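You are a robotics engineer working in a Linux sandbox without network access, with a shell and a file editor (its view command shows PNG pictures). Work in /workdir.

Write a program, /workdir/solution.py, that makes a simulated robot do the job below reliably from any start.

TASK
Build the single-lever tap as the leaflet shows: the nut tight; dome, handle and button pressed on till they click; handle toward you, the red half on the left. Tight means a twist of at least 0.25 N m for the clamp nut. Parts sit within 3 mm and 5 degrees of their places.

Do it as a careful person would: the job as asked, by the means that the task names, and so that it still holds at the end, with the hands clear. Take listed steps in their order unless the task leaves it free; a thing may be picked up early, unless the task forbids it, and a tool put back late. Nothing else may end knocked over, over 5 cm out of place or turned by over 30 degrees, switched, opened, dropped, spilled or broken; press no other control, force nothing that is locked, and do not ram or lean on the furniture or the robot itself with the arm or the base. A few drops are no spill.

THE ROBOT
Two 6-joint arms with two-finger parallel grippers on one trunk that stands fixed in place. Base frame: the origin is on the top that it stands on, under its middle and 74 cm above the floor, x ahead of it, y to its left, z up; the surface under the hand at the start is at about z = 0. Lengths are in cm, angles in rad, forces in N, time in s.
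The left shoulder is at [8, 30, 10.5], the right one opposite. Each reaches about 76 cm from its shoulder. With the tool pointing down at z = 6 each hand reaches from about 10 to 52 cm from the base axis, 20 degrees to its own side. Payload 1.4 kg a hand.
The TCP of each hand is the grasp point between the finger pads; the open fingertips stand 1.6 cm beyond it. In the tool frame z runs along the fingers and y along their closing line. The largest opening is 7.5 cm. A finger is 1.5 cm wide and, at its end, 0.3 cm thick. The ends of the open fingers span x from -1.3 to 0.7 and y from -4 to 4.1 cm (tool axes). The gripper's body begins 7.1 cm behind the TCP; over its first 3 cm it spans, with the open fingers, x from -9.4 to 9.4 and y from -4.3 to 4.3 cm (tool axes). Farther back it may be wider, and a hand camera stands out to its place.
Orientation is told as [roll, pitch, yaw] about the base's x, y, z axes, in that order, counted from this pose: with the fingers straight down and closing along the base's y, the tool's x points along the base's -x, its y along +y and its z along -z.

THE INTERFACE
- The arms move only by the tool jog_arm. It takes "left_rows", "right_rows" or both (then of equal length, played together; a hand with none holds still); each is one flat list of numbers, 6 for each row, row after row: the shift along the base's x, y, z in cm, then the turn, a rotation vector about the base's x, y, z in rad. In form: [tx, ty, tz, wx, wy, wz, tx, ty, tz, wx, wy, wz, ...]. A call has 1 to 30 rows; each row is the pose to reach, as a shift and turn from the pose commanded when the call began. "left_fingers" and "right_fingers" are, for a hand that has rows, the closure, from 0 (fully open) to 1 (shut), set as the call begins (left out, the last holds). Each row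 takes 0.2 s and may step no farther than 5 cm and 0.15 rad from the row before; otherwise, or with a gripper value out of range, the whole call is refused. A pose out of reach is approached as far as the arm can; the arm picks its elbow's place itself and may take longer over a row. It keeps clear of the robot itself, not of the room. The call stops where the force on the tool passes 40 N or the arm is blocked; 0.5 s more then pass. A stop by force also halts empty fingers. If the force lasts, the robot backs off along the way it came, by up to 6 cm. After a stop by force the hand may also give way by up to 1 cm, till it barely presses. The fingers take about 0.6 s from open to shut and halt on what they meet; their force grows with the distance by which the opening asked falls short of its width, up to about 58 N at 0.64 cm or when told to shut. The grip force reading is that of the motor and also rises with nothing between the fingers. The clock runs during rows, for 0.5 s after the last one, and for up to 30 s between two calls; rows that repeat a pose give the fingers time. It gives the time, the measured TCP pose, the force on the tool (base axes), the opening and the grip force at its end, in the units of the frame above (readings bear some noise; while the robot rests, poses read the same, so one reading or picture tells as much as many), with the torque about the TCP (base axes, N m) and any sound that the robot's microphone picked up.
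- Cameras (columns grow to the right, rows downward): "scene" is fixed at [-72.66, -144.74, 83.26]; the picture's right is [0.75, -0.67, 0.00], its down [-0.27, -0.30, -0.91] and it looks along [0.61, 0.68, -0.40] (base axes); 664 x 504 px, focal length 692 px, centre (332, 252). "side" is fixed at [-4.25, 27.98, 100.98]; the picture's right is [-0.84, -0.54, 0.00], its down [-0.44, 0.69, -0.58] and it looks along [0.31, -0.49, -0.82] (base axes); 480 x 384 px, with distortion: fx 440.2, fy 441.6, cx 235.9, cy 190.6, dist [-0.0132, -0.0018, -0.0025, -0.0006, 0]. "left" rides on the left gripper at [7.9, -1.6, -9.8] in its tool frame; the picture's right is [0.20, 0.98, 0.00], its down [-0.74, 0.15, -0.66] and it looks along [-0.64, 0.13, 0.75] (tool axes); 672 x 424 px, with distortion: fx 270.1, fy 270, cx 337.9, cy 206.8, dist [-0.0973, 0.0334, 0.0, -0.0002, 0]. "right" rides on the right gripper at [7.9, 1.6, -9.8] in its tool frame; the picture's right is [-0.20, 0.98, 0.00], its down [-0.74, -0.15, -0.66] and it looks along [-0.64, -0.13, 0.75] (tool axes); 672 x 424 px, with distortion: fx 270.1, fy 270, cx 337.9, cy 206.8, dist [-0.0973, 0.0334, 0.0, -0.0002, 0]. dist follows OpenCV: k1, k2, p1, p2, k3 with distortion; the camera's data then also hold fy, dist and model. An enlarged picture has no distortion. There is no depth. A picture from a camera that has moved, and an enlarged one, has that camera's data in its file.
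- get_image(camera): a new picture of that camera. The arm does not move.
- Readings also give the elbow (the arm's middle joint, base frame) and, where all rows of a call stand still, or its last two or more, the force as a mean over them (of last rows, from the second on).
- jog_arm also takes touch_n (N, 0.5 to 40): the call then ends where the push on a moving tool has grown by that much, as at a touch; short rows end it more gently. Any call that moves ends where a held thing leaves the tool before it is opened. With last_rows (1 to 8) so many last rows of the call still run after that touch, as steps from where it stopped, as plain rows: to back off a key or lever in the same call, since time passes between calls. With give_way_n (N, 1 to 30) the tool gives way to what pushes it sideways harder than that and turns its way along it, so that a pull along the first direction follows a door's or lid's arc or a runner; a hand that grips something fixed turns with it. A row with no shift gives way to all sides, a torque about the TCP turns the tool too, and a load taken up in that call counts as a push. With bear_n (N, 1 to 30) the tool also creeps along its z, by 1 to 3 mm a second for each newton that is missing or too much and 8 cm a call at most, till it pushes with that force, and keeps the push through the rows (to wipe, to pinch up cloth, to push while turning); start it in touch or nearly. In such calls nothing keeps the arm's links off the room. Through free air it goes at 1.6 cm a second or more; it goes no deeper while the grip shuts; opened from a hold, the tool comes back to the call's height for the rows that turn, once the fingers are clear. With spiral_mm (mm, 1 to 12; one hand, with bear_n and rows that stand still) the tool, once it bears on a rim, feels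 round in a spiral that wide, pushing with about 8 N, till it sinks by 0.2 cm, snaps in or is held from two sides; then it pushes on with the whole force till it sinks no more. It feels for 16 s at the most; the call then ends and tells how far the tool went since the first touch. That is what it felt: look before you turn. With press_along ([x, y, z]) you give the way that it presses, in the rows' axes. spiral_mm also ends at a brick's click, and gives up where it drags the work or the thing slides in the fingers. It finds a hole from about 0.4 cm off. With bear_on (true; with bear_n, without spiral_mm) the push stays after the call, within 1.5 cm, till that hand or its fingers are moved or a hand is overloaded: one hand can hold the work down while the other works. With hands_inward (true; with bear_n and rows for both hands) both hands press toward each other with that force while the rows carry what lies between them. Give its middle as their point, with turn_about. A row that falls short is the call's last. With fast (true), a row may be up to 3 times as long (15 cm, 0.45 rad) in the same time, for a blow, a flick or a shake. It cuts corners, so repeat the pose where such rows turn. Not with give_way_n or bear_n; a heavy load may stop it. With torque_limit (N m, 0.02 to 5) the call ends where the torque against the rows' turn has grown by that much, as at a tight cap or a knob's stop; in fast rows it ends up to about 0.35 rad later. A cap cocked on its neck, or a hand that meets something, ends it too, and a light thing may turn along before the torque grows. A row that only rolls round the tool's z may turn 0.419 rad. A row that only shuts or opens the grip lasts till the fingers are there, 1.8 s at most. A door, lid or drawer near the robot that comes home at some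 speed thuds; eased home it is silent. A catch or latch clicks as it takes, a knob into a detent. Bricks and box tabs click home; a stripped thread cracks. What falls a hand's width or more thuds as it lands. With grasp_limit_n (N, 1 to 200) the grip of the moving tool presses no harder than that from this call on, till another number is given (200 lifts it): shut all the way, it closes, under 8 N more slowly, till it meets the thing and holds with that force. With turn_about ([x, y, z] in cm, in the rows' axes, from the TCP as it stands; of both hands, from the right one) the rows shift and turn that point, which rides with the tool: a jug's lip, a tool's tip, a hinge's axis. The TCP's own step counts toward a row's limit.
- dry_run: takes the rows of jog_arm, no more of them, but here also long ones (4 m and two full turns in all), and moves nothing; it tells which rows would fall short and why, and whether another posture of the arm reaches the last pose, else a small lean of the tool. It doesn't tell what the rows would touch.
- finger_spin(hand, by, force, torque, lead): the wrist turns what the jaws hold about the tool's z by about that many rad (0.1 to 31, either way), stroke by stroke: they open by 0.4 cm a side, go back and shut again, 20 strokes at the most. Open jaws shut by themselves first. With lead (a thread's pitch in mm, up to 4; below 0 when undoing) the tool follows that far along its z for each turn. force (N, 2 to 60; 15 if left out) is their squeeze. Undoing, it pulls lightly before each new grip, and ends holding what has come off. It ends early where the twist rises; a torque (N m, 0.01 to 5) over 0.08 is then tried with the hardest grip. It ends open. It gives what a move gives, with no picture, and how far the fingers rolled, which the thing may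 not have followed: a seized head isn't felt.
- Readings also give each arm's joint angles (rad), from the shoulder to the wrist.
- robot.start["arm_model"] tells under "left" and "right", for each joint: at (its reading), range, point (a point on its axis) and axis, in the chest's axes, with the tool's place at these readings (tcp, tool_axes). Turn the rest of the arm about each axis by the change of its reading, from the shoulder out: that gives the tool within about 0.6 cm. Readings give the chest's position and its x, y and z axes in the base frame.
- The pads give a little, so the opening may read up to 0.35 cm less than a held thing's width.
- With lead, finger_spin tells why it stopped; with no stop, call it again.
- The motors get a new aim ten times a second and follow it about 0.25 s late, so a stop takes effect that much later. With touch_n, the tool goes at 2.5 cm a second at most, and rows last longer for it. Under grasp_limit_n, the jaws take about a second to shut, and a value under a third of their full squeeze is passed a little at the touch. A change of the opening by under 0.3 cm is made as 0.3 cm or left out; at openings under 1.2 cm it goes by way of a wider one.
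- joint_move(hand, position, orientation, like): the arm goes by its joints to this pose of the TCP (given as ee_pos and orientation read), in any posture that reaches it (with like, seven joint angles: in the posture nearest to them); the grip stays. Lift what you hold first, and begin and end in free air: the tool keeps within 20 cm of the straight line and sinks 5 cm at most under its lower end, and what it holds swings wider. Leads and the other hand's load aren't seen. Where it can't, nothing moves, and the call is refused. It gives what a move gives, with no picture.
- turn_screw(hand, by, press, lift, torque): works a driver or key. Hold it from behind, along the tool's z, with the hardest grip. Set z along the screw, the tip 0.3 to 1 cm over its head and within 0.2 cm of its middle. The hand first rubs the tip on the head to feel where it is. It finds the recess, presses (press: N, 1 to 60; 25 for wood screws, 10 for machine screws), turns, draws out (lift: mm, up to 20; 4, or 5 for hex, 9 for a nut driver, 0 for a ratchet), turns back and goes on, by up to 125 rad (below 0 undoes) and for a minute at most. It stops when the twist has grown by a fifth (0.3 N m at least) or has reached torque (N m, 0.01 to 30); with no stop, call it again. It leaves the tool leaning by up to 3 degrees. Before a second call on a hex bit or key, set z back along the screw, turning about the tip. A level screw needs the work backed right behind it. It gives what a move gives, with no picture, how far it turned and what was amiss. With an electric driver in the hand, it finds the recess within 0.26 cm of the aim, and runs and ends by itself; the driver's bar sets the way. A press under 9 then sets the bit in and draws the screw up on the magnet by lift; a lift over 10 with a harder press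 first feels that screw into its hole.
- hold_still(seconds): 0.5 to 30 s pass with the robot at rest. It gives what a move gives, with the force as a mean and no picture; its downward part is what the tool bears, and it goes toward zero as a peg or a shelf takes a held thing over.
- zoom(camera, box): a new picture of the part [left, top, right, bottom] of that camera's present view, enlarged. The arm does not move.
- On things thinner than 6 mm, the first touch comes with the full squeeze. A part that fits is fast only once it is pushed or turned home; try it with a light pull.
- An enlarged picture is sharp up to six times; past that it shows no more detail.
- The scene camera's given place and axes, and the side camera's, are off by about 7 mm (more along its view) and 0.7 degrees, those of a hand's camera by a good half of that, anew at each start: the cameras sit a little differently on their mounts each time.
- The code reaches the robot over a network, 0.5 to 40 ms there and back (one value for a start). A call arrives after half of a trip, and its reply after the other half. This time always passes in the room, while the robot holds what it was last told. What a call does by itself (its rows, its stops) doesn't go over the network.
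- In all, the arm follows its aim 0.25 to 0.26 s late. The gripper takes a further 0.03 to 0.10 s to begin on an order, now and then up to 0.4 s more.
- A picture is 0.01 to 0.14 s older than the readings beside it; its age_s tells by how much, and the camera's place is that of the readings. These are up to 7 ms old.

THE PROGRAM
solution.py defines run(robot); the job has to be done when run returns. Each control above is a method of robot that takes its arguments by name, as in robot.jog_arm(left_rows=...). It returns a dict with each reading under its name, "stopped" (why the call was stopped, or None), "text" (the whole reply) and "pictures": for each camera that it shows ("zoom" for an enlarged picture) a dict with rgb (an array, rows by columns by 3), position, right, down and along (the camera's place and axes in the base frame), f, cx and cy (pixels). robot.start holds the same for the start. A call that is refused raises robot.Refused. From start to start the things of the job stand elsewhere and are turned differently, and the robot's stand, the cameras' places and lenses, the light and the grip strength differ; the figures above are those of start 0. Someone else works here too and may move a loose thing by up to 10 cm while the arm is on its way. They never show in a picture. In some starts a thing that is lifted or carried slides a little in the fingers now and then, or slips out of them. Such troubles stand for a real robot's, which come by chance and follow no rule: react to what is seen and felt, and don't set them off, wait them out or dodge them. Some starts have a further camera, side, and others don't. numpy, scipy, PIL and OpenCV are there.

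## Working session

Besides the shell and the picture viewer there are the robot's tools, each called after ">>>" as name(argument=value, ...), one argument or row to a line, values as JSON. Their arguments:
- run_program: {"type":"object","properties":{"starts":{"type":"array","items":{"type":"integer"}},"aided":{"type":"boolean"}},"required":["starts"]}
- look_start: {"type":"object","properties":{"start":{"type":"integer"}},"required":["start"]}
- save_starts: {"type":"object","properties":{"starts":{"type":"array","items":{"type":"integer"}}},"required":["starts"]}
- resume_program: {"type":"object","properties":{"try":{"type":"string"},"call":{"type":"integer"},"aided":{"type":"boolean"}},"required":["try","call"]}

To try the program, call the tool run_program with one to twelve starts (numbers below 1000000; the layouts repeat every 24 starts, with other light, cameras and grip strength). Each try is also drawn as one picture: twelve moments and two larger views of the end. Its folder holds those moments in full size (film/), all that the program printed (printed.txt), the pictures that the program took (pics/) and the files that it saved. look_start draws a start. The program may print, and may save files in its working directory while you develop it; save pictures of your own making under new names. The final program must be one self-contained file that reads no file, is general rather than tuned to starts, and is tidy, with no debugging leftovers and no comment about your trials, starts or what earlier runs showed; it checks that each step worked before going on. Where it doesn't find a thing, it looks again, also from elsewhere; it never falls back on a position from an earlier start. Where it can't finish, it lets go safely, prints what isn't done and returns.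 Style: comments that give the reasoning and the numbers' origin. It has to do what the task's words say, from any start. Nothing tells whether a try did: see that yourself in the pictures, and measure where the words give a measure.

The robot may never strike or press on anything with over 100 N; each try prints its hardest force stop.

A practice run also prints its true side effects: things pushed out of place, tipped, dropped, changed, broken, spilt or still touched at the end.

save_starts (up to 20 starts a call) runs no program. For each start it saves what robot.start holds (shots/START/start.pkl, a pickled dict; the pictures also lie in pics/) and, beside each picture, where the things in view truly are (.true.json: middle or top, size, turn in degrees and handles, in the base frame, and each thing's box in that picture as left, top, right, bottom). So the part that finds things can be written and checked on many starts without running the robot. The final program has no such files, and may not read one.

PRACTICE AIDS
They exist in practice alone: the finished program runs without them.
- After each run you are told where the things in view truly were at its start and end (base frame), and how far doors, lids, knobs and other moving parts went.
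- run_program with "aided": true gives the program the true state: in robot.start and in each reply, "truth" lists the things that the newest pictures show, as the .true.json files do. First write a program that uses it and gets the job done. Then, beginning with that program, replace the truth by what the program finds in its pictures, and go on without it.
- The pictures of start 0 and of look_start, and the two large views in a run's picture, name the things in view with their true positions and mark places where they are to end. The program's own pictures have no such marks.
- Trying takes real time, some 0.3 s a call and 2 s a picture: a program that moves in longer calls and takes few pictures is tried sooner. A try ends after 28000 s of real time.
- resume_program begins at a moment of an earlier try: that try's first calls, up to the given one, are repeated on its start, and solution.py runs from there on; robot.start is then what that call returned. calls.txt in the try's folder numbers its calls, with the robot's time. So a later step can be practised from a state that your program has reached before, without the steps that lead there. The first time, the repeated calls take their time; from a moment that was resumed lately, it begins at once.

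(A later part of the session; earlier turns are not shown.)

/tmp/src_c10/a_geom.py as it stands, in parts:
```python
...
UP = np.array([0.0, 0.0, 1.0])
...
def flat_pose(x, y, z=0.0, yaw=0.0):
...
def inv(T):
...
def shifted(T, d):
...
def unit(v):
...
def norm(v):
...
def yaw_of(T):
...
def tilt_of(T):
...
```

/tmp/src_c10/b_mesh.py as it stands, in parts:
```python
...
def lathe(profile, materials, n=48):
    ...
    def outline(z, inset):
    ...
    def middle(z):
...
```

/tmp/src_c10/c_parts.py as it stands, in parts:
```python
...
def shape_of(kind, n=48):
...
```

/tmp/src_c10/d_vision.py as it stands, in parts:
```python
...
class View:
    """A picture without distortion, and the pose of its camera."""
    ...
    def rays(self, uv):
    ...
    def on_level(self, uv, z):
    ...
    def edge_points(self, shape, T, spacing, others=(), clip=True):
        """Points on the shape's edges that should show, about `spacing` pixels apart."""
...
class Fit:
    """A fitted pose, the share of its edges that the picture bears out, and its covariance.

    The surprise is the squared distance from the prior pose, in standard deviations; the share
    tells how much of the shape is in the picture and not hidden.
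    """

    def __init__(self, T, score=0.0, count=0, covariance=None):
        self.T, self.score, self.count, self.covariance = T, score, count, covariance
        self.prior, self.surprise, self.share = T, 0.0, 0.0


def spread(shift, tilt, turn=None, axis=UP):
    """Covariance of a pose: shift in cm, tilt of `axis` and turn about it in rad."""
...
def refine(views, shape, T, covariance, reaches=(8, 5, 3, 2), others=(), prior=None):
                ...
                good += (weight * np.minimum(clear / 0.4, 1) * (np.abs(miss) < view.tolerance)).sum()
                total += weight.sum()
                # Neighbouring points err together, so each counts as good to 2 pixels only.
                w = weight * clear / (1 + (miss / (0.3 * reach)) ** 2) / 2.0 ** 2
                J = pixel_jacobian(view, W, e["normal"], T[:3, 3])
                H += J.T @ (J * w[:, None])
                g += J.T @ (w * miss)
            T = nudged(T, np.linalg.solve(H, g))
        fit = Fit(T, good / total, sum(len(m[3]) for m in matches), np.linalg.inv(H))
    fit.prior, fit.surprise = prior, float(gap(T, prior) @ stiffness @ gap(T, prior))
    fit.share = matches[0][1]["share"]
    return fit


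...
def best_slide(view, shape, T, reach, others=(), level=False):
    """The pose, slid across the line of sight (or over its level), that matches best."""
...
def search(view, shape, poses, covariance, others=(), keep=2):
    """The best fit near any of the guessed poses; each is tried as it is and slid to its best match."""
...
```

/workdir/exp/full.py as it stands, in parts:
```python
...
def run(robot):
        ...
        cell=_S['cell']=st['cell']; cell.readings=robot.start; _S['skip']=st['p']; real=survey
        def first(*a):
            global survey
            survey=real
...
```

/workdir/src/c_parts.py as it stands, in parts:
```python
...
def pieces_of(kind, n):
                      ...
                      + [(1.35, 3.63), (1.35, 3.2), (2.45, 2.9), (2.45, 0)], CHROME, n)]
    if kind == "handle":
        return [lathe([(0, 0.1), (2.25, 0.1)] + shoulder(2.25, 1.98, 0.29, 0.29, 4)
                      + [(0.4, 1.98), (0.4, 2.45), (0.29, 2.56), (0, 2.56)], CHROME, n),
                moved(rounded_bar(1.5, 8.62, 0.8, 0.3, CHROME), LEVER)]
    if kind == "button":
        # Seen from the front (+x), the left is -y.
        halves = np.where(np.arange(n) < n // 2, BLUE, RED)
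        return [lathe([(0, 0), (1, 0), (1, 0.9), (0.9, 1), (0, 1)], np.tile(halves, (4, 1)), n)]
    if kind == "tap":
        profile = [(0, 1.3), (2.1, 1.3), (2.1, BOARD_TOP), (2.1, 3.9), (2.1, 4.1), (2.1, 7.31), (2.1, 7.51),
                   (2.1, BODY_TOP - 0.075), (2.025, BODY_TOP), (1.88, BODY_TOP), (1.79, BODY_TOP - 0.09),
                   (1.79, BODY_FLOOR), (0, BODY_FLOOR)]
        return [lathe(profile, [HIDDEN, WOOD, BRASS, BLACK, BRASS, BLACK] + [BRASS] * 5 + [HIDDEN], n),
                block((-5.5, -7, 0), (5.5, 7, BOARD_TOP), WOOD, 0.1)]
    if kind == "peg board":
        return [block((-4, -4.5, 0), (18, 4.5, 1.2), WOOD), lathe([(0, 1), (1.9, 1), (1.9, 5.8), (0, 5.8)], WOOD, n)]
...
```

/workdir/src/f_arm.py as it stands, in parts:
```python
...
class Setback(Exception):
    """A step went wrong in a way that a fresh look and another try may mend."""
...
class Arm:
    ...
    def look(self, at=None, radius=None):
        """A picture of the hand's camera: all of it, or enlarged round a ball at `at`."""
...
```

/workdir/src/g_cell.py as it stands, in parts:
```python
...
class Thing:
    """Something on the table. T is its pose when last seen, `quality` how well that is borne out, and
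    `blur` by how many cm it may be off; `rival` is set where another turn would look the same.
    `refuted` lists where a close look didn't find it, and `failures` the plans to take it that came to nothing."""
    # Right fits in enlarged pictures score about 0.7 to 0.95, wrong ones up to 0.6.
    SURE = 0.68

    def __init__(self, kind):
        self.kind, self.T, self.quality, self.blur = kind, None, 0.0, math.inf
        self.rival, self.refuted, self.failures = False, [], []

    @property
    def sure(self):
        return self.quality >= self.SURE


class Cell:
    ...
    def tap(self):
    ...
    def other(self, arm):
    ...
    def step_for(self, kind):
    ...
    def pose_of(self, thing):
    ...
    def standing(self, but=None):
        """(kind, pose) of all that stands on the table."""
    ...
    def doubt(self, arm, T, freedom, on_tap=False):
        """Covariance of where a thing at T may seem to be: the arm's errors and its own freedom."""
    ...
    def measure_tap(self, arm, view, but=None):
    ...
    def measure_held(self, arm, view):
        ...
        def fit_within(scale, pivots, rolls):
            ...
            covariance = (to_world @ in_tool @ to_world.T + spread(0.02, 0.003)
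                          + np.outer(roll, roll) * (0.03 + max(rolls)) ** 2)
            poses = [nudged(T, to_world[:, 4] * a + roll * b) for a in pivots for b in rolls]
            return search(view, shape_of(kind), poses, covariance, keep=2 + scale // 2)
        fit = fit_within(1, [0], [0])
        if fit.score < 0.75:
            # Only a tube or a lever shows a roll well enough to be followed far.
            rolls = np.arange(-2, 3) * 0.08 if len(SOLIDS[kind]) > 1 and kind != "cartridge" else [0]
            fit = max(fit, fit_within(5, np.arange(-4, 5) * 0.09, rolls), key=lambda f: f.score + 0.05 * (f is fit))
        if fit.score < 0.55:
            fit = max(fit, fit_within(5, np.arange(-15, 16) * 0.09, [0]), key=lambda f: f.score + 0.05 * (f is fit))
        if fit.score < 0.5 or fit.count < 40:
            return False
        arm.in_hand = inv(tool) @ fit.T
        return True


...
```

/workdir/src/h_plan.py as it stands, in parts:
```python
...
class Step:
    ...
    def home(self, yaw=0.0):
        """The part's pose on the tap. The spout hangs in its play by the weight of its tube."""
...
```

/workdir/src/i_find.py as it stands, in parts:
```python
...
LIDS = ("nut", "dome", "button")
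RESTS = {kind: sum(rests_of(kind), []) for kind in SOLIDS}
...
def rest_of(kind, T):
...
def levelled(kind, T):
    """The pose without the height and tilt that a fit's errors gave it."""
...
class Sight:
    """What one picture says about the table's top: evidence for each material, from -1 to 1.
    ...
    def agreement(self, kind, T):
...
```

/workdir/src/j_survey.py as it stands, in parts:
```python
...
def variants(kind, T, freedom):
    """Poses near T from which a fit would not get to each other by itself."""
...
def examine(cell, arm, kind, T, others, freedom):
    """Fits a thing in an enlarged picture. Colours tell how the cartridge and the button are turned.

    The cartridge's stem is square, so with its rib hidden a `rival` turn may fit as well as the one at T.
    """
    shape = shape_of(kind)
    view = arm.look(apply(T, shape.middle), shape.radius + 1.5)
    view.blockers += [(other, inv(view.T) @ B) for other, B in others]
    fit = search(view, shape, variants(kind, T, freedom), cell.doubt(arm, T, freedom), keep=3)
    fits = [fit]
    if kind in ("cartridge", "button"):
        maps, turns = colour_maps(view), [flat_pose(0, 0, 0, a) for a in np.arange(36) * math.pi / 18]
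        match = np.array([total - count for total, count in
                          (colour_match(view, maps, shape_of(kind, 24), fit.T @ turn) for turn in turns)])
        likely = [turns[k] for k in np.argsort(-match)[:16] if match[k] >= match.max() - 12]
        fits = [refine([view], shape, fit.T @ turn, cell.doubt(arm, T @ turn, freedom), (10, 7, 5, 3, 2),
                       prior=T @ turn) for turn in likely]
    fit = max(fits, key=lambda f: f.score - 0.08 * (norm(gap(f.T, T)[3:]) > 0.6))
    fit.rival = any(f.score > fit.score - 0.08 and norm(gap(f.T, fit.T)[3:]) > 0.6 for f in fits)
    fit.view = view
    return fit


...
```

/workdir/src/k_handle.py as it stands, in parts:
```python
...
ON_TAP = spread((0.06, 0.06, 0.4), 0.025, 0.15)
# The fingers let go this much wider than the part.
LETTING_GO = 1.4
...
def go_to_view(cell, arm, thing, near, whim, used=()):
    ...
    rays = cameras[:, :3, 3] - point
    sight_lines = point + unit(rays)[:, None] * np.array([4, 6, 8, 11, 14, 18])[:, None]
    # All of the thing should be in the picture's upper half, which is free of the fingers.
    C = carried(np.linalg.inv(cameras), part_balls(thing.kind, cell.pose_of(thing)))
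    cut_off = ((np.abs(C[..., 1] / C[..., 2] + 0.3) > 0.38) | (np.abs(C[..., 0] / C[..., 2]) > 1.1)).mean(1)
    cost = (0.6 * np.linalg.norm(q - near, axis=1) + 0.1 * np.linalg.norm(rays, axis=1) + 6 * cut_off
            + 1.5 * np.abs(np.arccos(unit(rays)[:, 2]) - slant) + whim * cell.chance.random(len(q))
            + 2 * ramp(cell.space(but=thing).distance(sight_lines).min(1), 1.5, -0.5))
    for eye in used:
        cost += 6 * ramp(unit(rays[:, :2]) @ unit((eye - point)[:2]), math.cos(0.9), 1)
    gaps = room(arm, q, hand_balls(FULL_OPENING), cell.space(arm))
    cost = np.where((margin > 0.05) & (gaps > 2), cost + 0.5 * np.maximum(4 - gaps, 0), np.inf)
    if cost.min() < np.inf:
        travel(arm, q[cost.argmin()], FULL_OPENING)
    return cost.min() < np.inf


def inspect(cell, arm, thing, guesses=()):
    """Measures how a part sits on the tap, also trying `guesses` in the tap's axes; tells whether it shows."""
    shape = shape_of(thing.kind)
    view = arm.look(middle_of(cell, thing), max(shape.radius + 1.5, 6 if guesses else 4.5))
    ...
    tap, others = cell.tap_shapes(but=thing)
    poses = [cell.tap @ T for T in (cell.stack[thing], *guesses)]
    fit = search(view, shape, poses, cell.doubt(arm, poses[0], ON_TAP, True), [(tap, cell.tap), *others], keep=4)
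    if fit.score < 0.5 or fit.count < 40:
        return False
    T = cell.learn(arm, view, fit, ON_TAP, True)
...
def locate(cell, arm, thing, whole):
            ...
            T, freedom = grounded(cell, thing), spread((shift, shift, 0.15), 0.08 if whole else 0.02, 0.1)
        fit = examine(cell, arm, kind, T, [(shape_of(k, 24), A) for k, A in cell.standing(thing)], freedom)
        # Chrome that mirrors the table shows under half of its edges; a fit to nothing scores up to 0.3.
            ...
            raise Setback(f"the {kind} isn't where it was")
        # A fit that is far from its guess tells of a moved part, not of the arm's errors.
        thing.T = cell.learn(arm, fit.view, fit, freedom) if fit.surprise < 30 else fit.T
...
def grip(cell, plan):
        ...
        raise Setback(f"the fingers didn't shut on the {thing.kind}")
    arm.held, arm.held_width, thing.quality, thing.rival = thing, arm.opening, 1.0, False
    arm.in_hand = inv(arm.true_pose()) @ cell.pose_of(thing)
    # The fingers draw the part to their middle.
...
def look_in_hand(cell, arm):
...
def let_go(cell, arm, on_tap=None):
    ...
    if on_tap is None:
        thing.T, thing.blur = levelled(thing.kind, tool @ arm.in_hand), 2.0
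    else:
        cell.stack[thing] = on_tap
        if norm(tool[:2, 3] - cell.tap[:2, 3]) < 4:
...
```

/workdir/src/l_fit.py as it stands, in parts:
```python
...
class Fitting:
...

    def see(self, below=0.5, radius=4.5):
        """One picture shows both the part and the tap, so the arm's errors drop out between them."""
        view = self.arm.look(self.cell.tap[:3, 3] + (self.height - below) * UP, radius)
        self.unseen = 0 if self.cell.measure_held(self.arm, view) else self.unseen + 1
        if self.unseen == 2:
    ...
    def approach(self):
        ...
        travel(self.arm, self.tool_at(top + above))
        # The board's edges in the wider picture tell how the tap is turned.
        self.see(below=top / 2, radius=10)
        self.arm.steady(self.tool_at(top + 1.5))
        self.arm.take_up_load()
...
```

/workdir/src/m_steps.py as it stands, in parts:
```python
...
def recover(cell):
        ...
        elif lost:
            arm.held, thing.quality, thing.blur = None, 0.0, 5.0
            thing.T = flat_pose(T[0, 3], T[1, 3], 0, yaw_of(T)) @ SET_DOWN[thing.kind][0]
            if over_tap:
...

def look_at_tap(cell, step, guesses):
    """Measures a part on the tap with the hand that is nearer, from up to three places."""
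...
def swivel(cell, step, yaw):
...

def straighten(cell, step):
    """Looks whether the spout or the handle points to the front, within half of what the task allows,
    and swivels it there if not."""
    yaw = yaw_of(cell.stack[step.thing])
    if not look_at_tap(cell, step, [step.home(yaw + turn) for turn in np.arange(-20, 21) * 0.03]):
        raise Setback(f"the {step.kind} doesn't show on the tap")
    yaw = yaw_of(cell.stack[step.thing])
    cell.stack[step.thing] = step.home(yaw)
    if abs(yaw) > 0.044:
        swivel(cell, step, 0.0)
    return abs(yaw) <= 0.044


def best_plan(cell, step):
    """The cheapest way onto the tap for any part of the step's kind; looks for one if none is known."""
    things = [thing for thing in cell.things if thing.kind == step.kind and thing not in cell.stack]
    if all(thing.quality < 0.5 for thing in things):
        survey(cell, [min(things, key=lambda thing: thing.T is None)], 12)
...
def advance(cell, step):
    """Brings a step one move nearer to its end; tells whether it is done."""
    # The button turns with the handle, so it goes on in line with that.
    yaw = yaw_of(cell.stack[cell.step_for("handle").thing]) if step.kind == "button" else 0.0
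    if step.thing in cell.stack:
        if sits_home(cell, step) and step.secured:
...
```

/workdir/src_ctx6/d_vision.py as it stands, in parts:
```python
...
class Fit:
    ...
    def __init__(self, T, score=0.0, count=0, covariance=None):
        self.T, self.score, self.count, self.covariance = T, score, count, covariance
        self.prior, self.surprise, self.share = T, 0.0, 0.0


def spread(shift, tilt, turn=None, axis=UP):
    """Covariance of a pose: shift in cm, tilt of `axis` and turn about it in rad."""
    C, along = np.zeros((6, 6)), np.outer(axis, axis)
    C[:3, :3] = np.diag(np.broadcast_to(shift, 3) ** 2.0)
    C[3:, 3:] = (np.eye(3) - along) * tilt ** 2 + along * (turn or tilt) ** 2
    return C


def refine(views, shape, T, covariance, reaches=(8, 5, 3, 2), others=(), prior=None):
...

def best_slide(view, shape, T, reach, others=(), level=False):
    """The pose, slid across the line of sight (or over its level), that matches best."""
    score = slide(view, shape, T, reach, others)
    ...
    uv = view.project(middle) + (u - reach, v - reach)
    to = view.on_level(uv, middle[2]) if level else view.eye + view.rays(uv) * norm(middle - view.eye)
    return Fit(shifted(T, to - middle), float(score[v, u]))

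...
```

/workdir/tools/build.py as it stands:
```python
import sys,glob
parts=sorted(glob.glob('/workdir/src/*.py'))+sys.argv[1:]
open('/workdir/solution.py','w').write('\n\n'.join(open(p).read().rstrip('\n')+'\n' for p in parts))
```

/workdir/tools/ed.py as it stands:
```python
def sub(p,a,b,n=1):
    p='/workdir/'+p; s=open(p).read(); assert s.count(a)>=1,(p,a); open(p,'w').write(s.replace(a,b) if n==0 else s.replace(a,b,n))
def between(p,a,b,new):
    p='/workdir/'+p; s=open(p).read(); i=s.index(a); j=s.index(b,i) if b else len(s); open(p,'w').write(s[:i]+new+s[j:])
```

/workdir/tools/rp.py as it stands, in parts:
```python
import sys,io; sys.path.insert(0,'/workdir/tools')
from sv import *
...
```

View /tmp/m.png

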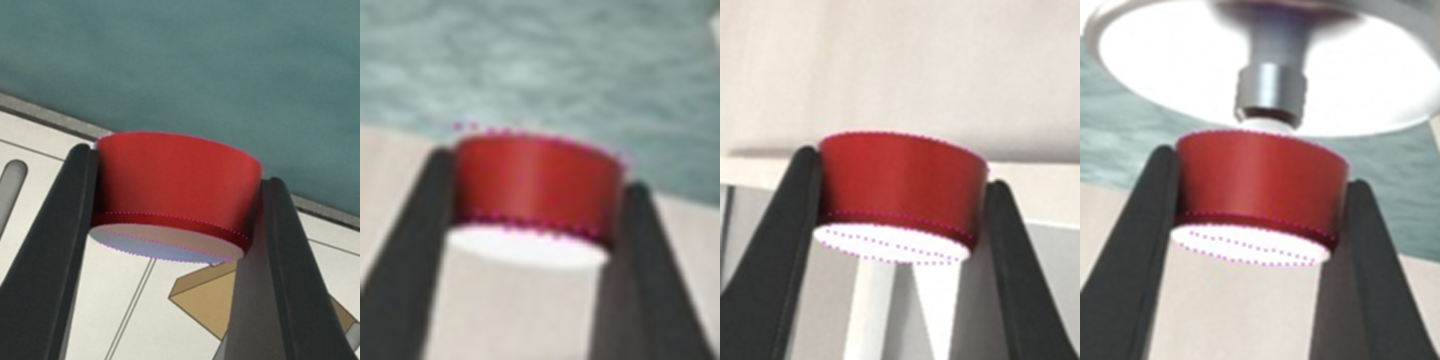

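```bash
cd /workdir; cp -r src /tmp/src_c11; python - <<'E'
import sys; sys.path.insert(0,'tools')
from ed import *
# best_slide without the unused option
sub('src/d_vision.py','''def best_slide(view, shape, T, reach, others=(), level=False):
    """The pose, slid across the line of sight (or over its level), that matches best."""''','''def best_slide(view, shape, T, reach, others=()):
    """The pose, slid across the line of sight, that matches best."""''')
sub('src/d_vision.py','''    to = view.on_level(uv, middle[2]) if level else view.eye + view.rays(uv) * norm(middle - view.eye)
''','''    to = view.eye + view.rays(uv) * norm(middle - view.eye)
''')
# the button's socket
sub('src/c_parts.py','''        return [lathe([(0, 0), (1, 0), (1, 0.9), (0.9, 1), (0, 1)], np.tile(halves, (4, 1)), n)]''',
'''        profile = [(0, 0.6), (0.47, 0.6), (0.47, 0), (1, 0), (1, 0.9), (0.9, 1), (0, 1)]
        return [lathe(profile, np.tile(halves, (6, 1)), n)]''')
# examine: nearer or farther
sub('src/j_survey.py','''    fit = search(view, shape, variants(kind, T, freedom), cell.doubt(arm, T, freedom), keep=3)
    fits = [fit]
''','''    doubt = cell.doubt(arm, T, freedom)
    fit = search(view, shape, variants(kind, T, freedom), doubt, keep=3)
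    if fit.score < 0.55:
        # Seen at a slant, a thing that lies a little nearer or farther has another outline.
        away = unit((T[:3, 3] - view.eye) * (1, 1, 0))
        fit = max(fit, search(view, shape, [shifted(T, d * away) for d in (-2, -1, 1, 2)], doubt),
                  key=lambda f: f.score + 0.1 * (f is fit))
        T = T if kind == "spout" else fit.prior
    fits = [fit]
''')
sub('src/g_cell.py','''    `refuted` lists where a close look didn't find it, and `failures` the plans to take it that came to nothing."""''',
'''    It has `tumbled` if it fell or was let go tipped. `refuted` lists where a close look didn't find it,
    and `failures` the plans to take it that came to nothing.
    """''')
sub('src/g_cell.py','''        self.rival, self.refuted, self.failures = False, [], []''','''        self.rival, self.tumbled, self.refuted, self.failures = False, False, [], []''')
sub('src/g_cell.py','''            fit = max(fit, fit_within(5, np.arange(-4, 5) * 0.09, rolls), key=lambda f: f.score + 0.05 * (f is fit))
        if fit.score < 0.55:
            fit = max(fit, fit_within(5, np.arange(-15, 16) * 0.09, [0]), key=lambda f: f.score + 0.05 * (f is fit))
''','''            fit = fit.or_better(fit_within(5, np.arange(-4, 5) * 0.09, rolls))
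        if fit.score < 0.55:
            fit = fit.or_better(fit_within(5, np.arange(-15, 16) * 0.09, [0]))
''')
sub('src/j_survey.py','''        fit = max(fit, search(view, shape, [shifted(T, d * away) for d in (-2, -1, 1, 2)], doubt),
                  key=lambda f: f.score + 0.1 * (f is fit))
''','''        fit = fit.or_better(search(view, shape, [shifted(T, d * away) for d in (-2, -1, 1, 2)], doubt))
''')
sub('src/d_vision.py','''        self.prior, self.surprise, self.share = T, 0.0, 0.0
''','''        self.prior, self.surprise, self.share = T, 0.0, 0.0

    @property
    def support(self):
        """How many edge points speak for the pose, beyond the 30 % that find some edge by chance."""
        return self.count * (self.score - 0.3)

    def or_better(self, other):
        """Another fit takes over if it is clearly better, and not merely by hiding its doubtful edges."""
        return other if other.score > self.score + 0.05 and other.support > self.support else self
''')
# locate
between('src/k_handle.py','''        fit = examine(cell, arm, kind, T, [(shape_of(k, 24), A)''','''        # A fit that is far from its guess''','''        others, rest = [(shape_of(k, 24), A) for k, A in cell.standing(thing)], rest_of(kind, T)
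        guesses = [T]
        if whole and thing.tumbled and kind in LIDS and rest < 2:
            guesses.append(T @ inv(RESTS[kind][rest]) @ RESTS[kind][1 - rest])
        fit = max((examine(cell, arm, kind, guess, others, freedom) for guess in guesses), key=lambda f: f.support)
        if fit.count < 60 and not whole:
            # From right over it a part may be hidden; the look from the side has to do then.
            return 0.0
        # Chrome that mirrors the table may show only a third of its edges; its colours then have to agree.
        needed = 0.55 if fit.surprise > 12 else 0.3 if Sight(fit.view).agreement(kind, fit.T) > 0.75 else 0.42
        if fit.score < needed or fit.count < 60:
            thing.quality = 0.0
            thing.refuted.append(thing.T[:3, 3])
            raise Setback(f"the {kind} isn't where it was")
''')
sub('src/k_handle.py','''    arm.held, arm.held_width, thing.quality, thing.rival = thing, arm.opening, 1.0, False
''','''    arm.held, arm.held_width = thing, arm.opening
    thing.quality, thing.rival, thing.tumbled = 1.0, False, False
''')
sub('src/k_handle.py','''        thing.T, thing.blur = levelled(thing.kind, tool @ arm.in_hand), 2.0
''','''        thing.T, thing.blur = levelled(thing.kind, tool @ arm.in_hand), 2.0
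        thing.tumbled = tilt_of(tool @ arm.in_hand) > 0.3
''')
sub('src/m_steps.py','''            arm.held, thing.quality, thing.blur = None, 0.0, 5.0
''','''            arm.held, thing.quality, thing.blur, thing.tumbled = None, 0.0, 5.0, True
''')
# views of what swivels
sub('src/k_handle.py','''    for eye in used:
''','''    if thing in cell.stack and thing.kind in SWIVELLING:
        # From a side, a turn would look like a droop.
        cost += 2.5 * np.abs(unit(rays) @ cell.pose_of(thing)[:3, 1])
    for eye in used:
''')
sub('src/k_handle.py','''    poses = [cell.tap @ T for T in (cell.stack[thing], *guesses)]
''','''    poses = [cell.tap @ T for T in (cell.stack[thing], *guesses)]
    if thing.kind in SWIVELLING:
        poses += [cell.tap @ flat_pose(0, 0, 0, turn) @ cell.stack[thing] for turn in np.arange(-20, 21) * 0.03]
''')
sub('src/k_handle.py','''# The fingers let go''','''SWIVELLING = ("spout", "handle")
# The fingers let go''')
between('src/m_steps.py','''def straighten(cell, step):''','''def best_plan''','''def straighten(cell, step):
    """Looks whether the spout or the handle points to the front, and swivels it there if not.

    The task allows 5 degrees; 2 leave room for the errors of the picture.
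    """
    if not look_at_tap(cell, step):
        raise Setback(f"the {step.kind} doesn't show on the tap")
    yaw = yaw_of(cell.stack[step.thing])
    cell.stack[step.thing] = step.home(yaw)
    straight = abs(yaw) < math.radians(2 + step.whim)
    if not straight:
        swivel(cell, step, 0.0)
        step.whim += 0.25
    return straight


''')
sub('src/m_steps.py','def look_at_tap(cell, step, guesses):','def look_at_tap(cell, step, guesses=()):')
sub('src/m_steps.py','''    # The button turns with the handle, so it goes on in line with that.
    yaw = yaw_of(cell.stack[cell.step_for("handle").thing]) if step.kind == "button" else 0.0
''','''    # The button should be in line with both the tap and the handle, so it takes half of the handle's error.
    yaw = yaw_of(cell.stack[cell.step_for("handle").thing]) / 2 if step.kind == "button" else 0.0
''')
sub('src/l_fit.py','''    def see(self, below=0.5, radius=4.5):
        """One picture shows both the part and the tap, so the arm's errors drop out between them."""
        view = self.arm.look(self.cell.tap[:3, 3] + (self.height - below) * UP, radius)
''','''    def see(self):
        """One picture shows both the part and the tap, so the arm's errors drop out between them."""
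        view = self.arm.look(self.cell.tap[:3, 3] + (self.height - 0.5) * UP, 4.5)
''')
sub('src/l_fit.py','''        # The board's edges in the wider picture tell how the tap is turned.
        self.see(below=top / 2, radius=10)
''','''        look_in_hand(self.cell, self.arm)
        # The board's edges in a wider picture tell how the tap is turned.
        self.cell.measure_tap(self.arm, self.arm.look(self.cell.tap[:3, 3] + (self.height - top / 2) * UP, 10))
''')
E
grep -n "straight = " -B3 -A6 src/m_steps.py; ls runs/034_start17/*.pkl; cat exp/flip.py | head -60; cat flips.json
```

```text
67-        raise Setback(f"the {step.kind} doesn't show on the tap")
68-    yaw = yaw_of(cell.stack[step.thing])
69-    cell.stack[step.thing] = step.home(yaw)
70:    straight = abs(yaw) < math.radians(2 + step.whim)
71-    if not straight:
72-        swivel(cell, step, 0.0)
73-        step.whim += 0.25
74-    return straight
75-
76-
runs/034_start17/ck_p1.pkl
runs/034_start17/fallen_button0.pkl
runs/034_start17/fallen_button1.pkl
runs/034_start17/fallen_cartridge0.pkl
runs/034_start17/fallen_cartridge1.pkl
runs/034_start17/fallen_dome0.pkl
runs/034_start17/fallen_dome1.pkl
runs/034_start17/fallen_handle0.pkl
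runs/034_start17/fallen_handle1.pkl

def turn_over(cell,kind,rest,moves):
    """test aid: lays a part into a fallen rest"""
    global Detour
    thing=next(t for t in cell.things if t.kind==kind); step=cell.step_for(kind); keep_=SET_DOWN[kind],Detour
    SET_DOWN[kind]=[RESTS[kind][rest]]; releases.cache_clear(); tipping_costs.cache_clear()
    class Detour:
        def __init__(s,cell,thing,step):
            s.places=free_places(cell,thing); s.lying=np.zeros((1,96)); s.free=np.ones((1,96),bool)
    try:
        for k in range(moves):
            try:
                plan=take(cell,lambda: Plan(cell,thing,reaching_costs(cell,thing,0),tipping_costs(kind)),0)
                lift(cell,plan.arm); put_down(cell,plan.arm)
            except Setback: recover(cell); break
        arm=plan.arm
        for k in range(2):
            go_to_view(cell,arm,thing,arm.read_angles(),3*k); v=arm.look(middle_of(cell,thing),shape_of(kind).radius+2.5); truth(kind)
            pickle.dump(dict(rgb=v.rgb,T=v.T,f=v.f,centre=v.centre,guess=thing.T),open('fallen_%s%d.pkl'%(kind,k),'wb'))
            overlay(v,[],'fallen')
    except Exception as e: say('FLIP FAILED',repr(e))
    finally:
        SET_DOWN[kind],Detour=keep_; releases.cache_clear(); tipping_costs.cache_clear()
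_persist2=persist
def persist(cell,step,action):
    if _S['p']==0 and _S['skip']<=1 and not getattr(cell,'flipped',0):
        for kind,rest,moves in json.load(open('/workdir/flips.json'))[str(START)]: say('FLIP',kind,rest); turn_over(cell,kind,rest,moves)
        cell.flipped=1; checkpoint('p1',dict(cell=cell,p=1)); return False
    return _persist2(cell,step,action)
{"17":[["nut",1,2],["dome",1,2],["button",1,2],["handle",3,2],["cartridge",5,1]]}
```

```bash
cd /workdir; python - <<'E'
import sys; sys.path.insert(0,'tools')
from ed import *
sub('src/m_steps.py','''    The task allows 5 degrees; 2 leave room for the errors of the picture.
''','''    The task allows 5 degrees. The aim is 2, which leaves room for the picture's errors, or 4 after many tries.
''')
sub('src/m_steps.py','math.radians(2 + step.whim)','math.radians(min(2 + step.whim, 4))')
E
cat tools/sv.py | head -20; cat > /tmp/t3.py <<'E'
import sys; sys.path.insert(0,'/workdir/tools')
from rp import *
ims=[]
for kind in ('dome','button'):
  for k in (0,1):
    d=pickle.load(open(f'/workdir/runs/034_start17/fallen_{kind}{k}.pkl','rb'))
    v=View(dict(rgb=d['rgb'],f=d['f'],cx=d['centre'][0]+.5,cy=d['centre'][1]+.5,right=d['T'][:3,0],down=d['T'][:3,1],along=d['T'][:3,2],position=d['T'][:3,3]))
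    T=d['guess']; r=rest_of(kind,T)
    for rest in (0,1):
        G=T@inv(RESTS[kind][r])@RESTS[kind][rest]
        f=max((search(v,shape_of(kind),[G@flat_pose(0,0,0,a)],spread((.8,.8,.3),.02,.15)) for a in (np.arange(12)*.26 if kind=='button' else [0])),key=lambda f:f.score)
        print(kind,k,'guess rest',r,'try',rest,'score %.2f n %d support %.0f'%(f.score,f.count,f.support))
        im=v.rgb.copy()
        for u,w in v.edge_points(shape_of(kind),f.T,4)['uv']: im[int(w+.5),int(u+.5)]=(255,0,255)
        ims.append(im[42:382,166:506])
cv2.imwrite('/tmp/m.png',np.vstack([np.hstack(ims[:4]),np.hstack(ims[4:])])[...,::-1])
E
python tools/build.py exp/dev.py exp/full.py; python /tmp/t3.py
```

```text
import sys; sys.path.insert(0,'/workdir/tools')
from lib import *
def load_survey(s):
    f=sorted(glob.glob(f'/workdir/runs/*_start{s}/survey.pkl'))[-1]
    return pickle.load(open(f,'rb'))
if __name__=='__main__':
    s=int(sys.argv[1]); st,log=load_survey(s)
    ims=[p['rgb'][::-1,::-1] for c,t,p,r in log if t==sys.argv[2]]
    print([(c,t) for c,t,p,r in log])
    H,W=ims[0].shape[:2]; cols=3
    while len(ims)%cols: ims.append(ims[0]*0)
    M=np.vstack([np.hstack(ims[i:i+cols]) for i in range(0,len(ims),cols)])
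    Image.fromarray(M).save('/tmp/m.png')
src=open('/workdir/exp/dev.py').read()
exec(src[src.index('KINDS='):src.index('def show_truth')])
class FakeRobot:
    def __init__(s,start): s.start=start
def survey_views(s,tags='AB',cal=True):
    """yields (cell, arm, tag, view) with the cell's readings set to those of the picture"""
    st,log=load_survey(s); cell=Cell(FakeRobot(st))
dome 0 guess rest 1 try 0 score 0.61 n 321 support 100
dome 0 guess rest 1 try 1 score 0.85 n 577 support 320
dome 1 guess rest 1 try 0 score 0.62 n 312 support 99
dome 1 guess rest 1 try 1 score 0.85 n 519 support 284
button 0 guess rest 1 try 0 score 0.87 n 489 support 280
button 0 guess rest 1 try 1 score 0.90 n 447 support 267
button 1 guess rest 1 try 0 score 0.82 n 491 support 257
button 1 guess rest 1 try 1 score 0.92 n 452 support 278
```

View /tmp/m.png

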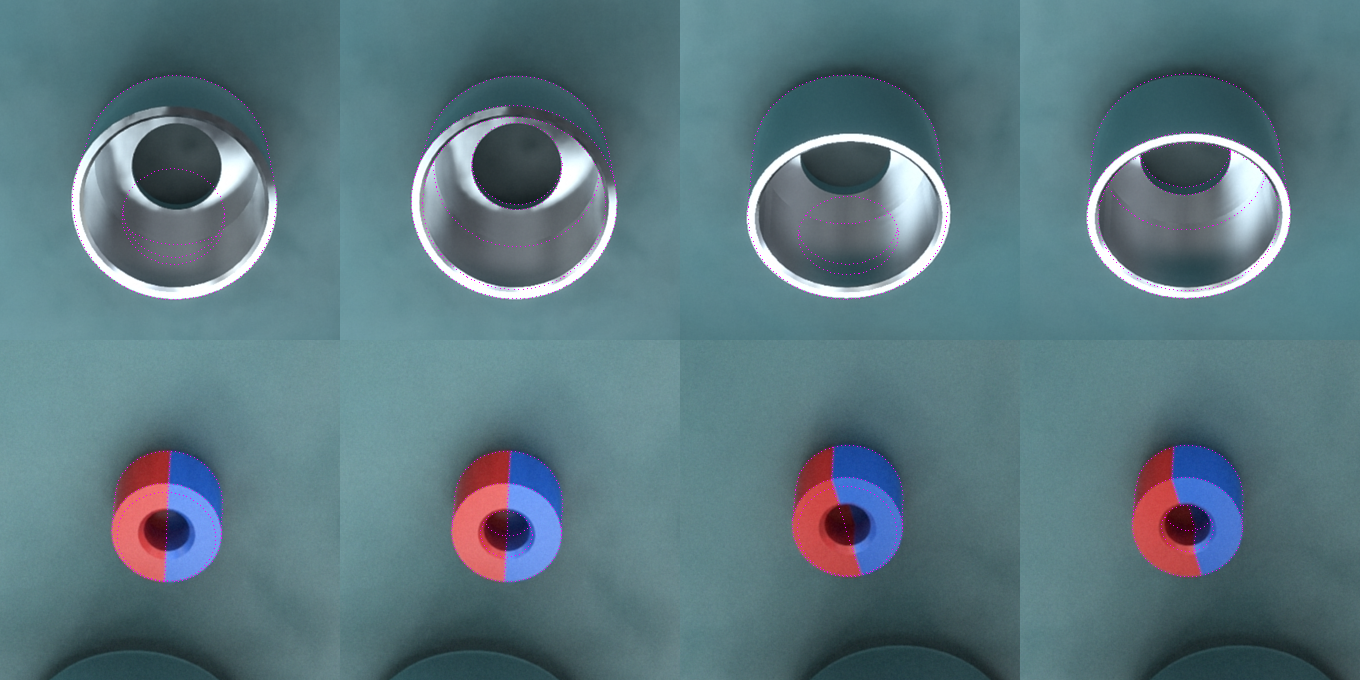

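```bash
cd /workdir; python - <<'E'
import sys; sys.path.insert(0,'tools')
from ed import *
sub('src/c_parts.py','''        profile = [(0, 0.6), (0.47, 0.6), (0.47, 0), (1, 0), (1, 0.9), (0.9, 1), (0, 1)]
        return [lathe(profile, np.tile(halves, (6, 1)), n)]''','''        profile = [(0, 0.85), (0.41, 0.85), (0.41, 0.15), (0.56, 0), (1, 0), (1, 0.9), (0.9, 1), (0, 1)]
        return [lathe(profile, np.tile(halves, (7, 1)), n)]''')
between('src/d_vision.py','''    The surprise is the squared''','''    def or_better''','''    The surprise is the squared distance from the prior pose, in standard deviations; the share
    tells how much of the shape is in the picture and not hidden; the support is the number of edge
    points that speak for the pose, beyond the 30 % that find some edge by chance.
    """

    def __init__(self, T, score=0.0, count=0, covariance=None, support=0.0):
        self.T, self.score, self.count, self.covariance, self.support = T, score, count, covariance, support
        self.prior, self.surprise, self.share = T, 0.0, 0.0

''')
sub('src/d_vision.py','''sum(len(m[3]) for m in matches), np.linalg.inv(H))''','''sum(len(m[3]) for m in matches), np.linalg.inv(H), good - 0.3 * total)''')
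E
python tools/build.py exp/dev.py exp/full.py; python /tmp/t3.py; sed -n '/CHECKPOINT p1/,$p' runs/034_start17/out.txt | head -5;  grep "TRUE" runs/034_start17/out.txt | tail -5
```

```text
dome 0 guess rest 1 try 0 score 0.61 n 321 support 92
dome 0 guess rest 1 try 1 score 0.85 n 577 support 233
dome 1 guess rest 1 try 0 score 0.62 n 312 support 92
dome 1 guess rest 1 try 1 score 0.85 n 519 support 206
button 0 guess rest 1 try 0 score 0.87 n 488 support 201
button 0 guess rest 1 try 1 score 0.92 n 521 support 240
button 1 guess rest 1 try 0 score 0.83 n 492 support 188
button 1 guess rest 1 try 1 score 0.92 n 523 support 241
[241 427s] CHECKPOINT p1 call 241
[242 431s] END
[222 383s]    TRUE tap cartridge [28.4, 8.8, 3.0] yaw -135.0 tilt 0 [0.0, 6.0]
[227 395s]    TRUE tap cartridge [28.4, 8.9, 7.9] yaw -135.0 tilt 0 [4.9, 11.0]
[230 406s]    TRUE tap cartridge [26.9, 39.6, 7.3] yaw 57.0 tilt 93 [4.6, 10.0]
[239 426s]    TRUE tap cartridge [26.9, 39.1, 1.9] yaw 59.0 tilt 90 [-0.6, 4.3]
[241 427s]    TRUE tap cartridge [26.9, 39.1, 1.9] yaw 59.0 tilt 90 [-0.6, 4.3]
```

```bash
cd /workdir; python - <<'E'
import sys; sys.path.insert(0,'tools')
from ed import *
sub('exp/full.py','''        def first(*a):''','''        cell.disturbed=True
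        for s in cell.steps: s.__dict__.setdefault('whim',0.0)
        for t in cell.things:
            t.__dict__.setdefault('tumbled',False)
            if t.kind in open('/workdir/forget.txt').read().split(','): t.quality,t.tumbled,t.blur,t.T=0.0,True,5.0,flat_pose(t.T[0,3]+3,t.T[1,3]-2)
        def first(*a):''')
E
echo -n "dome,button,cartridge,nut" > forget.txt; echo runs/034_start17/ck_p1.pkl > resume.txt; python tools/build.py exp/dev.py exp/full.py
```

```text
(no output)
```

>>> resume_program(
  try="034_start17",
  call=241,
  aided=true,
)

```text
start 17: the program ran to its end; ended at 1686 s after 590 calls; force stops 0; side effects: none; picture: runs/035_start17/film.png
truly, at the start (base frame, cm): base ring middle [51.2, 24.4, 0.6], turned -110.0 degrees; glide ring middle [49.2, 45.7, 1.8], turned -43.0 degrees; tap spout middle [29.3, 28.2, 2.6], turned -70.0 degrees; glide ring middle [43.1, 39.1, 1.8], turned -43.0 degrees; tap cartridge middle [28.4, 8.8, 3.0], turned -135.0 degrees; clamp nut middle [-4.9, 16.0, 1.3], turned 157.0 degrees; dome cover middle [8.4, -10.8, 1.8], turned 177.0 degrees; tap handle middle [38.8, 11.1, 1.7], turned -156.0 degrees; red and blue button middle [13.2, -4.9, 0.5], turned -178.0 degrees; ribbed board middle [46.2, 42.4, 0.8], turned -133.0 degrees; peg board middle [62.6, 35.7, 2.9], turned -135.0 degrees; single-lever tap leaflet middle [50.9, -3.1, 13.3], turned -130.0 degrees
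truly, at the end (base frame, cm): base ring middle [36.4, 19.5, 2.3], turned -98.0 degrees; glide ring middle [36.4, 19.5, 8.4], turned -66.0 degrees; tap spout middle [31.0, 24.9, 7.7], turned -135.0 degrees; glide ring middle [36.4, 19.4, 3.1], turned -49.0 degrees; tap cartridge middle [36.3, 19.6, 11.0], turned -136.0 degrees; clamp nut middle [36.4, 19.4, 10.5], turned -76.0 degrees; dome cover middle [36.4, 19.4, 10.4], turned 21.0 degrees; tap handle middle [34.1, 21.6, 14.5], turned -134.0 degrees; red and blue button middle [36.4, 19.5, 15.2], turned -135.0 degrees; single-lever tap leaflet middle [50.9, -3.1, 13.3], turned -130.0 degrees; ribbed board middle [45.7, 42.9, 0.8], turned -128.0 degrees
dome: the spout doesn't show on the tap
spout: the spout doesn't show on the tap
[]
```

```bash
cd /workdir; grep "=====\|SETBACK\|RESULT\|PUT_DOWN\|place \|SURVEY\|GRIP\|SWIVEL\|EX q" runs/035_start17/out.txt | cut -c1-150
```

```text
[241 427s] ===== advance base ring
[245 436s]    fit dome score 0.62 n 113 surprise 1 [ 0.41 -1.3  -0.    0.04 -0.04 -0.54] col 0.55 share 0.65 EX q 0.48 range 31 off 57.5 yaw 141 o1
[246 436s] GRIP base ring left cost 1.2 final lean 0.36 open 7.5 at [51.98 24.32] target [ 0.   -0.    1.8  -2.09]
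[274 489s] RESULT advance base ring True whim 0.0 cpu 7
[274 489s] ===== advance glide ring
[277 492s] GRIP glide ring left cost 1.5 final lean 0.36 open 7.3 at [43.98 39.15] target [ 0.   -0.    2.9  -2.62]
[305 545s] RESULT advance glide ring True whim 0.0 cpu 13
[305 545s] ===== advance spout
[308 549s]    fit cartridge score 0.83 n 162 surprise 0 [-0.03 -0.13  0.01  0.02  0.02  0.07] col 0.60 share 0.52 EX q 0.50 range 32 off 28.9 yaw -76 
[309 549s] GRIP spout left cost 1.1 final lean 0.36 open 7.3 at [38.87 31.72] target [ 0.   -0.    3.35 -0.  ]
[341 611s] RESULT advance spout True whim 0.0 cpu 19
[341 611s] ===== advance glide ring
[344 615s]    fit dome score 0.50 n 448 surprise 2 [-0.71 -1.27  0.04 -0.25  0.23 -2.56] col 0.58 share 0.76 EX q 0.46 range 41 off 57.7 yaw -40 o41
[345 615s]    fit dome score 0.53 n 293 surprise 3 [-1.58 -0.41  0.05 -0.26  0.26 -7.45] col 0.56 share 0.67 EX q 0.42 range 41 off 54.4 yaw -46 o42
[346 615s] GRIP glide ring left cost 1.5 final lean 0.36 open 7.3 at [49.59 46.19] target [ 0.   -0.    8.14 -2.88]
[371 661s] RESULT advance glide ring True whim 0.0 cpu 26
[371 661s] ===== advance cartridge
[375 678s]    fit cartridge score 0.82 n 320 surprise 1 [-0.05  0.01 -0.04  0.15 -0.24 -0.02] col 0.67 share 1.00 EX q 0.75 range 26 off 28.9 yaw -76 
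[376 678s]    fit dome score 0.48 n 224 surprise 1 [-0.18 -0.7  -0.05  0.06 -0.08  4.76] col 0.72 share 1.00 EX q 0.49 range 35 off 43.3 yaw 135 o64
[377 678s] GRIP cartridge left cost 3.0 final lean 0.91 open 5.3 at [30.42 37.66] target [-0.  0.  8. -0.]
[401 732s] RESULT advance cartridge True whim 0.0 cpu 39
[401 732s] ===== advance nut
[401 732s] SURVEY ['nut']
[404 737s]    fit nut score 0.84 n 763 surprise 3 [ 0.02  0.04  0.1  -0.34  0.4  -0.25] col 0.94 share 1.00 EX q 0.83 range 28 off 1.1 yaw -67 o75
[405 737s]    fit button score 0.99 n 370 surprise 3 [-0.18  0.3   0.21 -0.35 -0.15  0.  ] col 0.90 share 1.00 EX q 0.98 range 41 off 7.5 yaw 28 o76
[406 737s]    fit button score 0.74 n 371 surprise 0 [ 0.01 -0.02 -0.01  0.04 -0.08  0.46] col 0.95 share 1.00 EX q 0.74 range 41 off 7.6 yaw 114 o77
[413 742s] GRIP nut left cost 2.6 final lean 0.36 open 6.6 at [-3.71 15.84] target [0.   0.   9.2  0.26]
[564 993s] RESULT advance nut True whim 0.0 cpu 51
[564 993s] ===== advance dome
[564 993s] SURVEY ['dome']
[567 996s]    fit dome score 0.55 n 335 surprise 1 [ 0.35  0.26  0.09 -0.11  0.07  0.79] col 0.73 share 1.00 EX q 0.56 range 32 off 14.4 yaw -85 o97
[568 996s]    fit dome score 0.83 n 531 surprise 3 [ 0.06  0.09 -0.11  0.26 -0.43  1.06] col 0.66 share 1.00 EX q 0.81 range 29 off 14.2 yaw -86 o98
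[573 1032s] GRIP dome left cost 25.5 VIA lean 2.36 open 7.3 at [23.19 -9.87] target 
[581 1057s] PUT_DOWN dome
[581 1057s] place [28.72 37.28  2.75] tilt 1.57 yaw -2.09 tool lean 0.79
[592 1093s] SWIVEL spout 0.45
[596 1132s] GRIP spout left cost 0.8 final lean 0.44 open 3.9 at [38.15 31.2 ] target [-0.06 -0.03  3.35  0.45]
[600 1139s] SETBACK the spout doesn't show on the tap
[600 1139s] SWIVEL spout 0.90
[604 1175s] GRIP spout right cost 1.9 final lean 0.90 open 3.9 at [38.15 31.2 ] target [-0.04 -0.05  3.35  0.9 ]
[611 1194s] SWIVEL spout
[620 1217s] GRIP dome left cost 11.1 VIA lean 1.18 open 7.3 at [28.87 37.01] target 
[629 1238s] PUT_DOWN dome
[629 1238s] place [30.16 -7.4   0.94] tilt 0.35 yaw 2.62 tool lean 0.84
[641 1264s] GRIP dome left cost 1.3 final lean 0.36 open 7.3 at [30.09 -7.34] target [0.   0.   8.62 0.79]
[672 1322s] RESULT advance dome True whim 0.8999999999999999 cpu 176
[672 1322s] ===== straighten spout
[674 1324s] SWIVEL spout 0.00
[677 1326s] GRIP spout left cost 0.8 final lean 0.74 open 3.9 at [38.15 31.2 ] target [-0.07  0.    3.35  0.  ]
[680 1332s] SETBACK the spout doesn't show on the tap
[682 1334s] SWIVEL spout 0.00
[685 1337s] GRIP spout left cost 2.5 final lean 0.14 open 3.9 at [38.15 31.2 ] target [-0.07  0.    3.35  0.  ]
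[691 1351s] SWIVEL spout
[696 1362s] RESULT straighten spout True whim 0.75 cpu 182
[696 1362s] ===== advance handle
[699 1366s] GRIP handle left cost 1.3 final lean 0.36 open 6.3 at [50.01 29.25] target [ 0.  -0.  12.7 -0. ]
[727 1417s] RESULT advance handle True whim 0.0 cpu 188
[727 1417s] ===== straighten handle
[729 1419s] SWIVEL handle 0.00
[732 1421s] GRIP handle left cost 0.8 final lean 0.79 open 6.3 at [50.02 29.16] target [ 0.   0.  12.7  0. ]
[738 1436s] SWIVEL handle
[743 1445s] SWIVEL handle 0.00
[746 1447s] GRIP handle left cost 0.8 final lean 0.79 open 6.3 at [50.02 29.16] target [ 0.   0.  12.7  0. ]
[752 1462s] SWIVEL handle
[757 1471s] SWIVEL handle 0.00
[760 1473s] GRIP handle left cost 1.0 final lean 0.69 open 3.4 at [50.02 29.16] target [ 0.   0.  12.7  0. ]
[766 1487s] SWIVEL handle
[771 1494s] RESULT straighten handle True whim 0.75 cpu 198
[771 1494s] ===== advance button
[775 1520s] GRIP button left cost 26.8 VIA lean 2.36 open 3.8 at [20.33 -4.45] target 
[783 1544s] PUT_DOWN button
[783 1544s] place [22.34  4.34  1.18] tilt 1.80 yaw 0.52 tool lean 0.56
[795 1607s] GRIP button left cost 5.8 final lean 0.95 open 3.8 at [22.39  5.02] target [ 0.  -0.  14.7 -0. ]
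[826 1674s] RESULT advance button True whim 0.2 cpu 278
[826 1674s] ===== straighten spout
[828 1677s] RESULT straighten spout True whim 0.0 cpu 279
[828 1677s] ===== straighten handle
[830 1680s] RESULT straighten handle True whim 0.0 cpu 280
```

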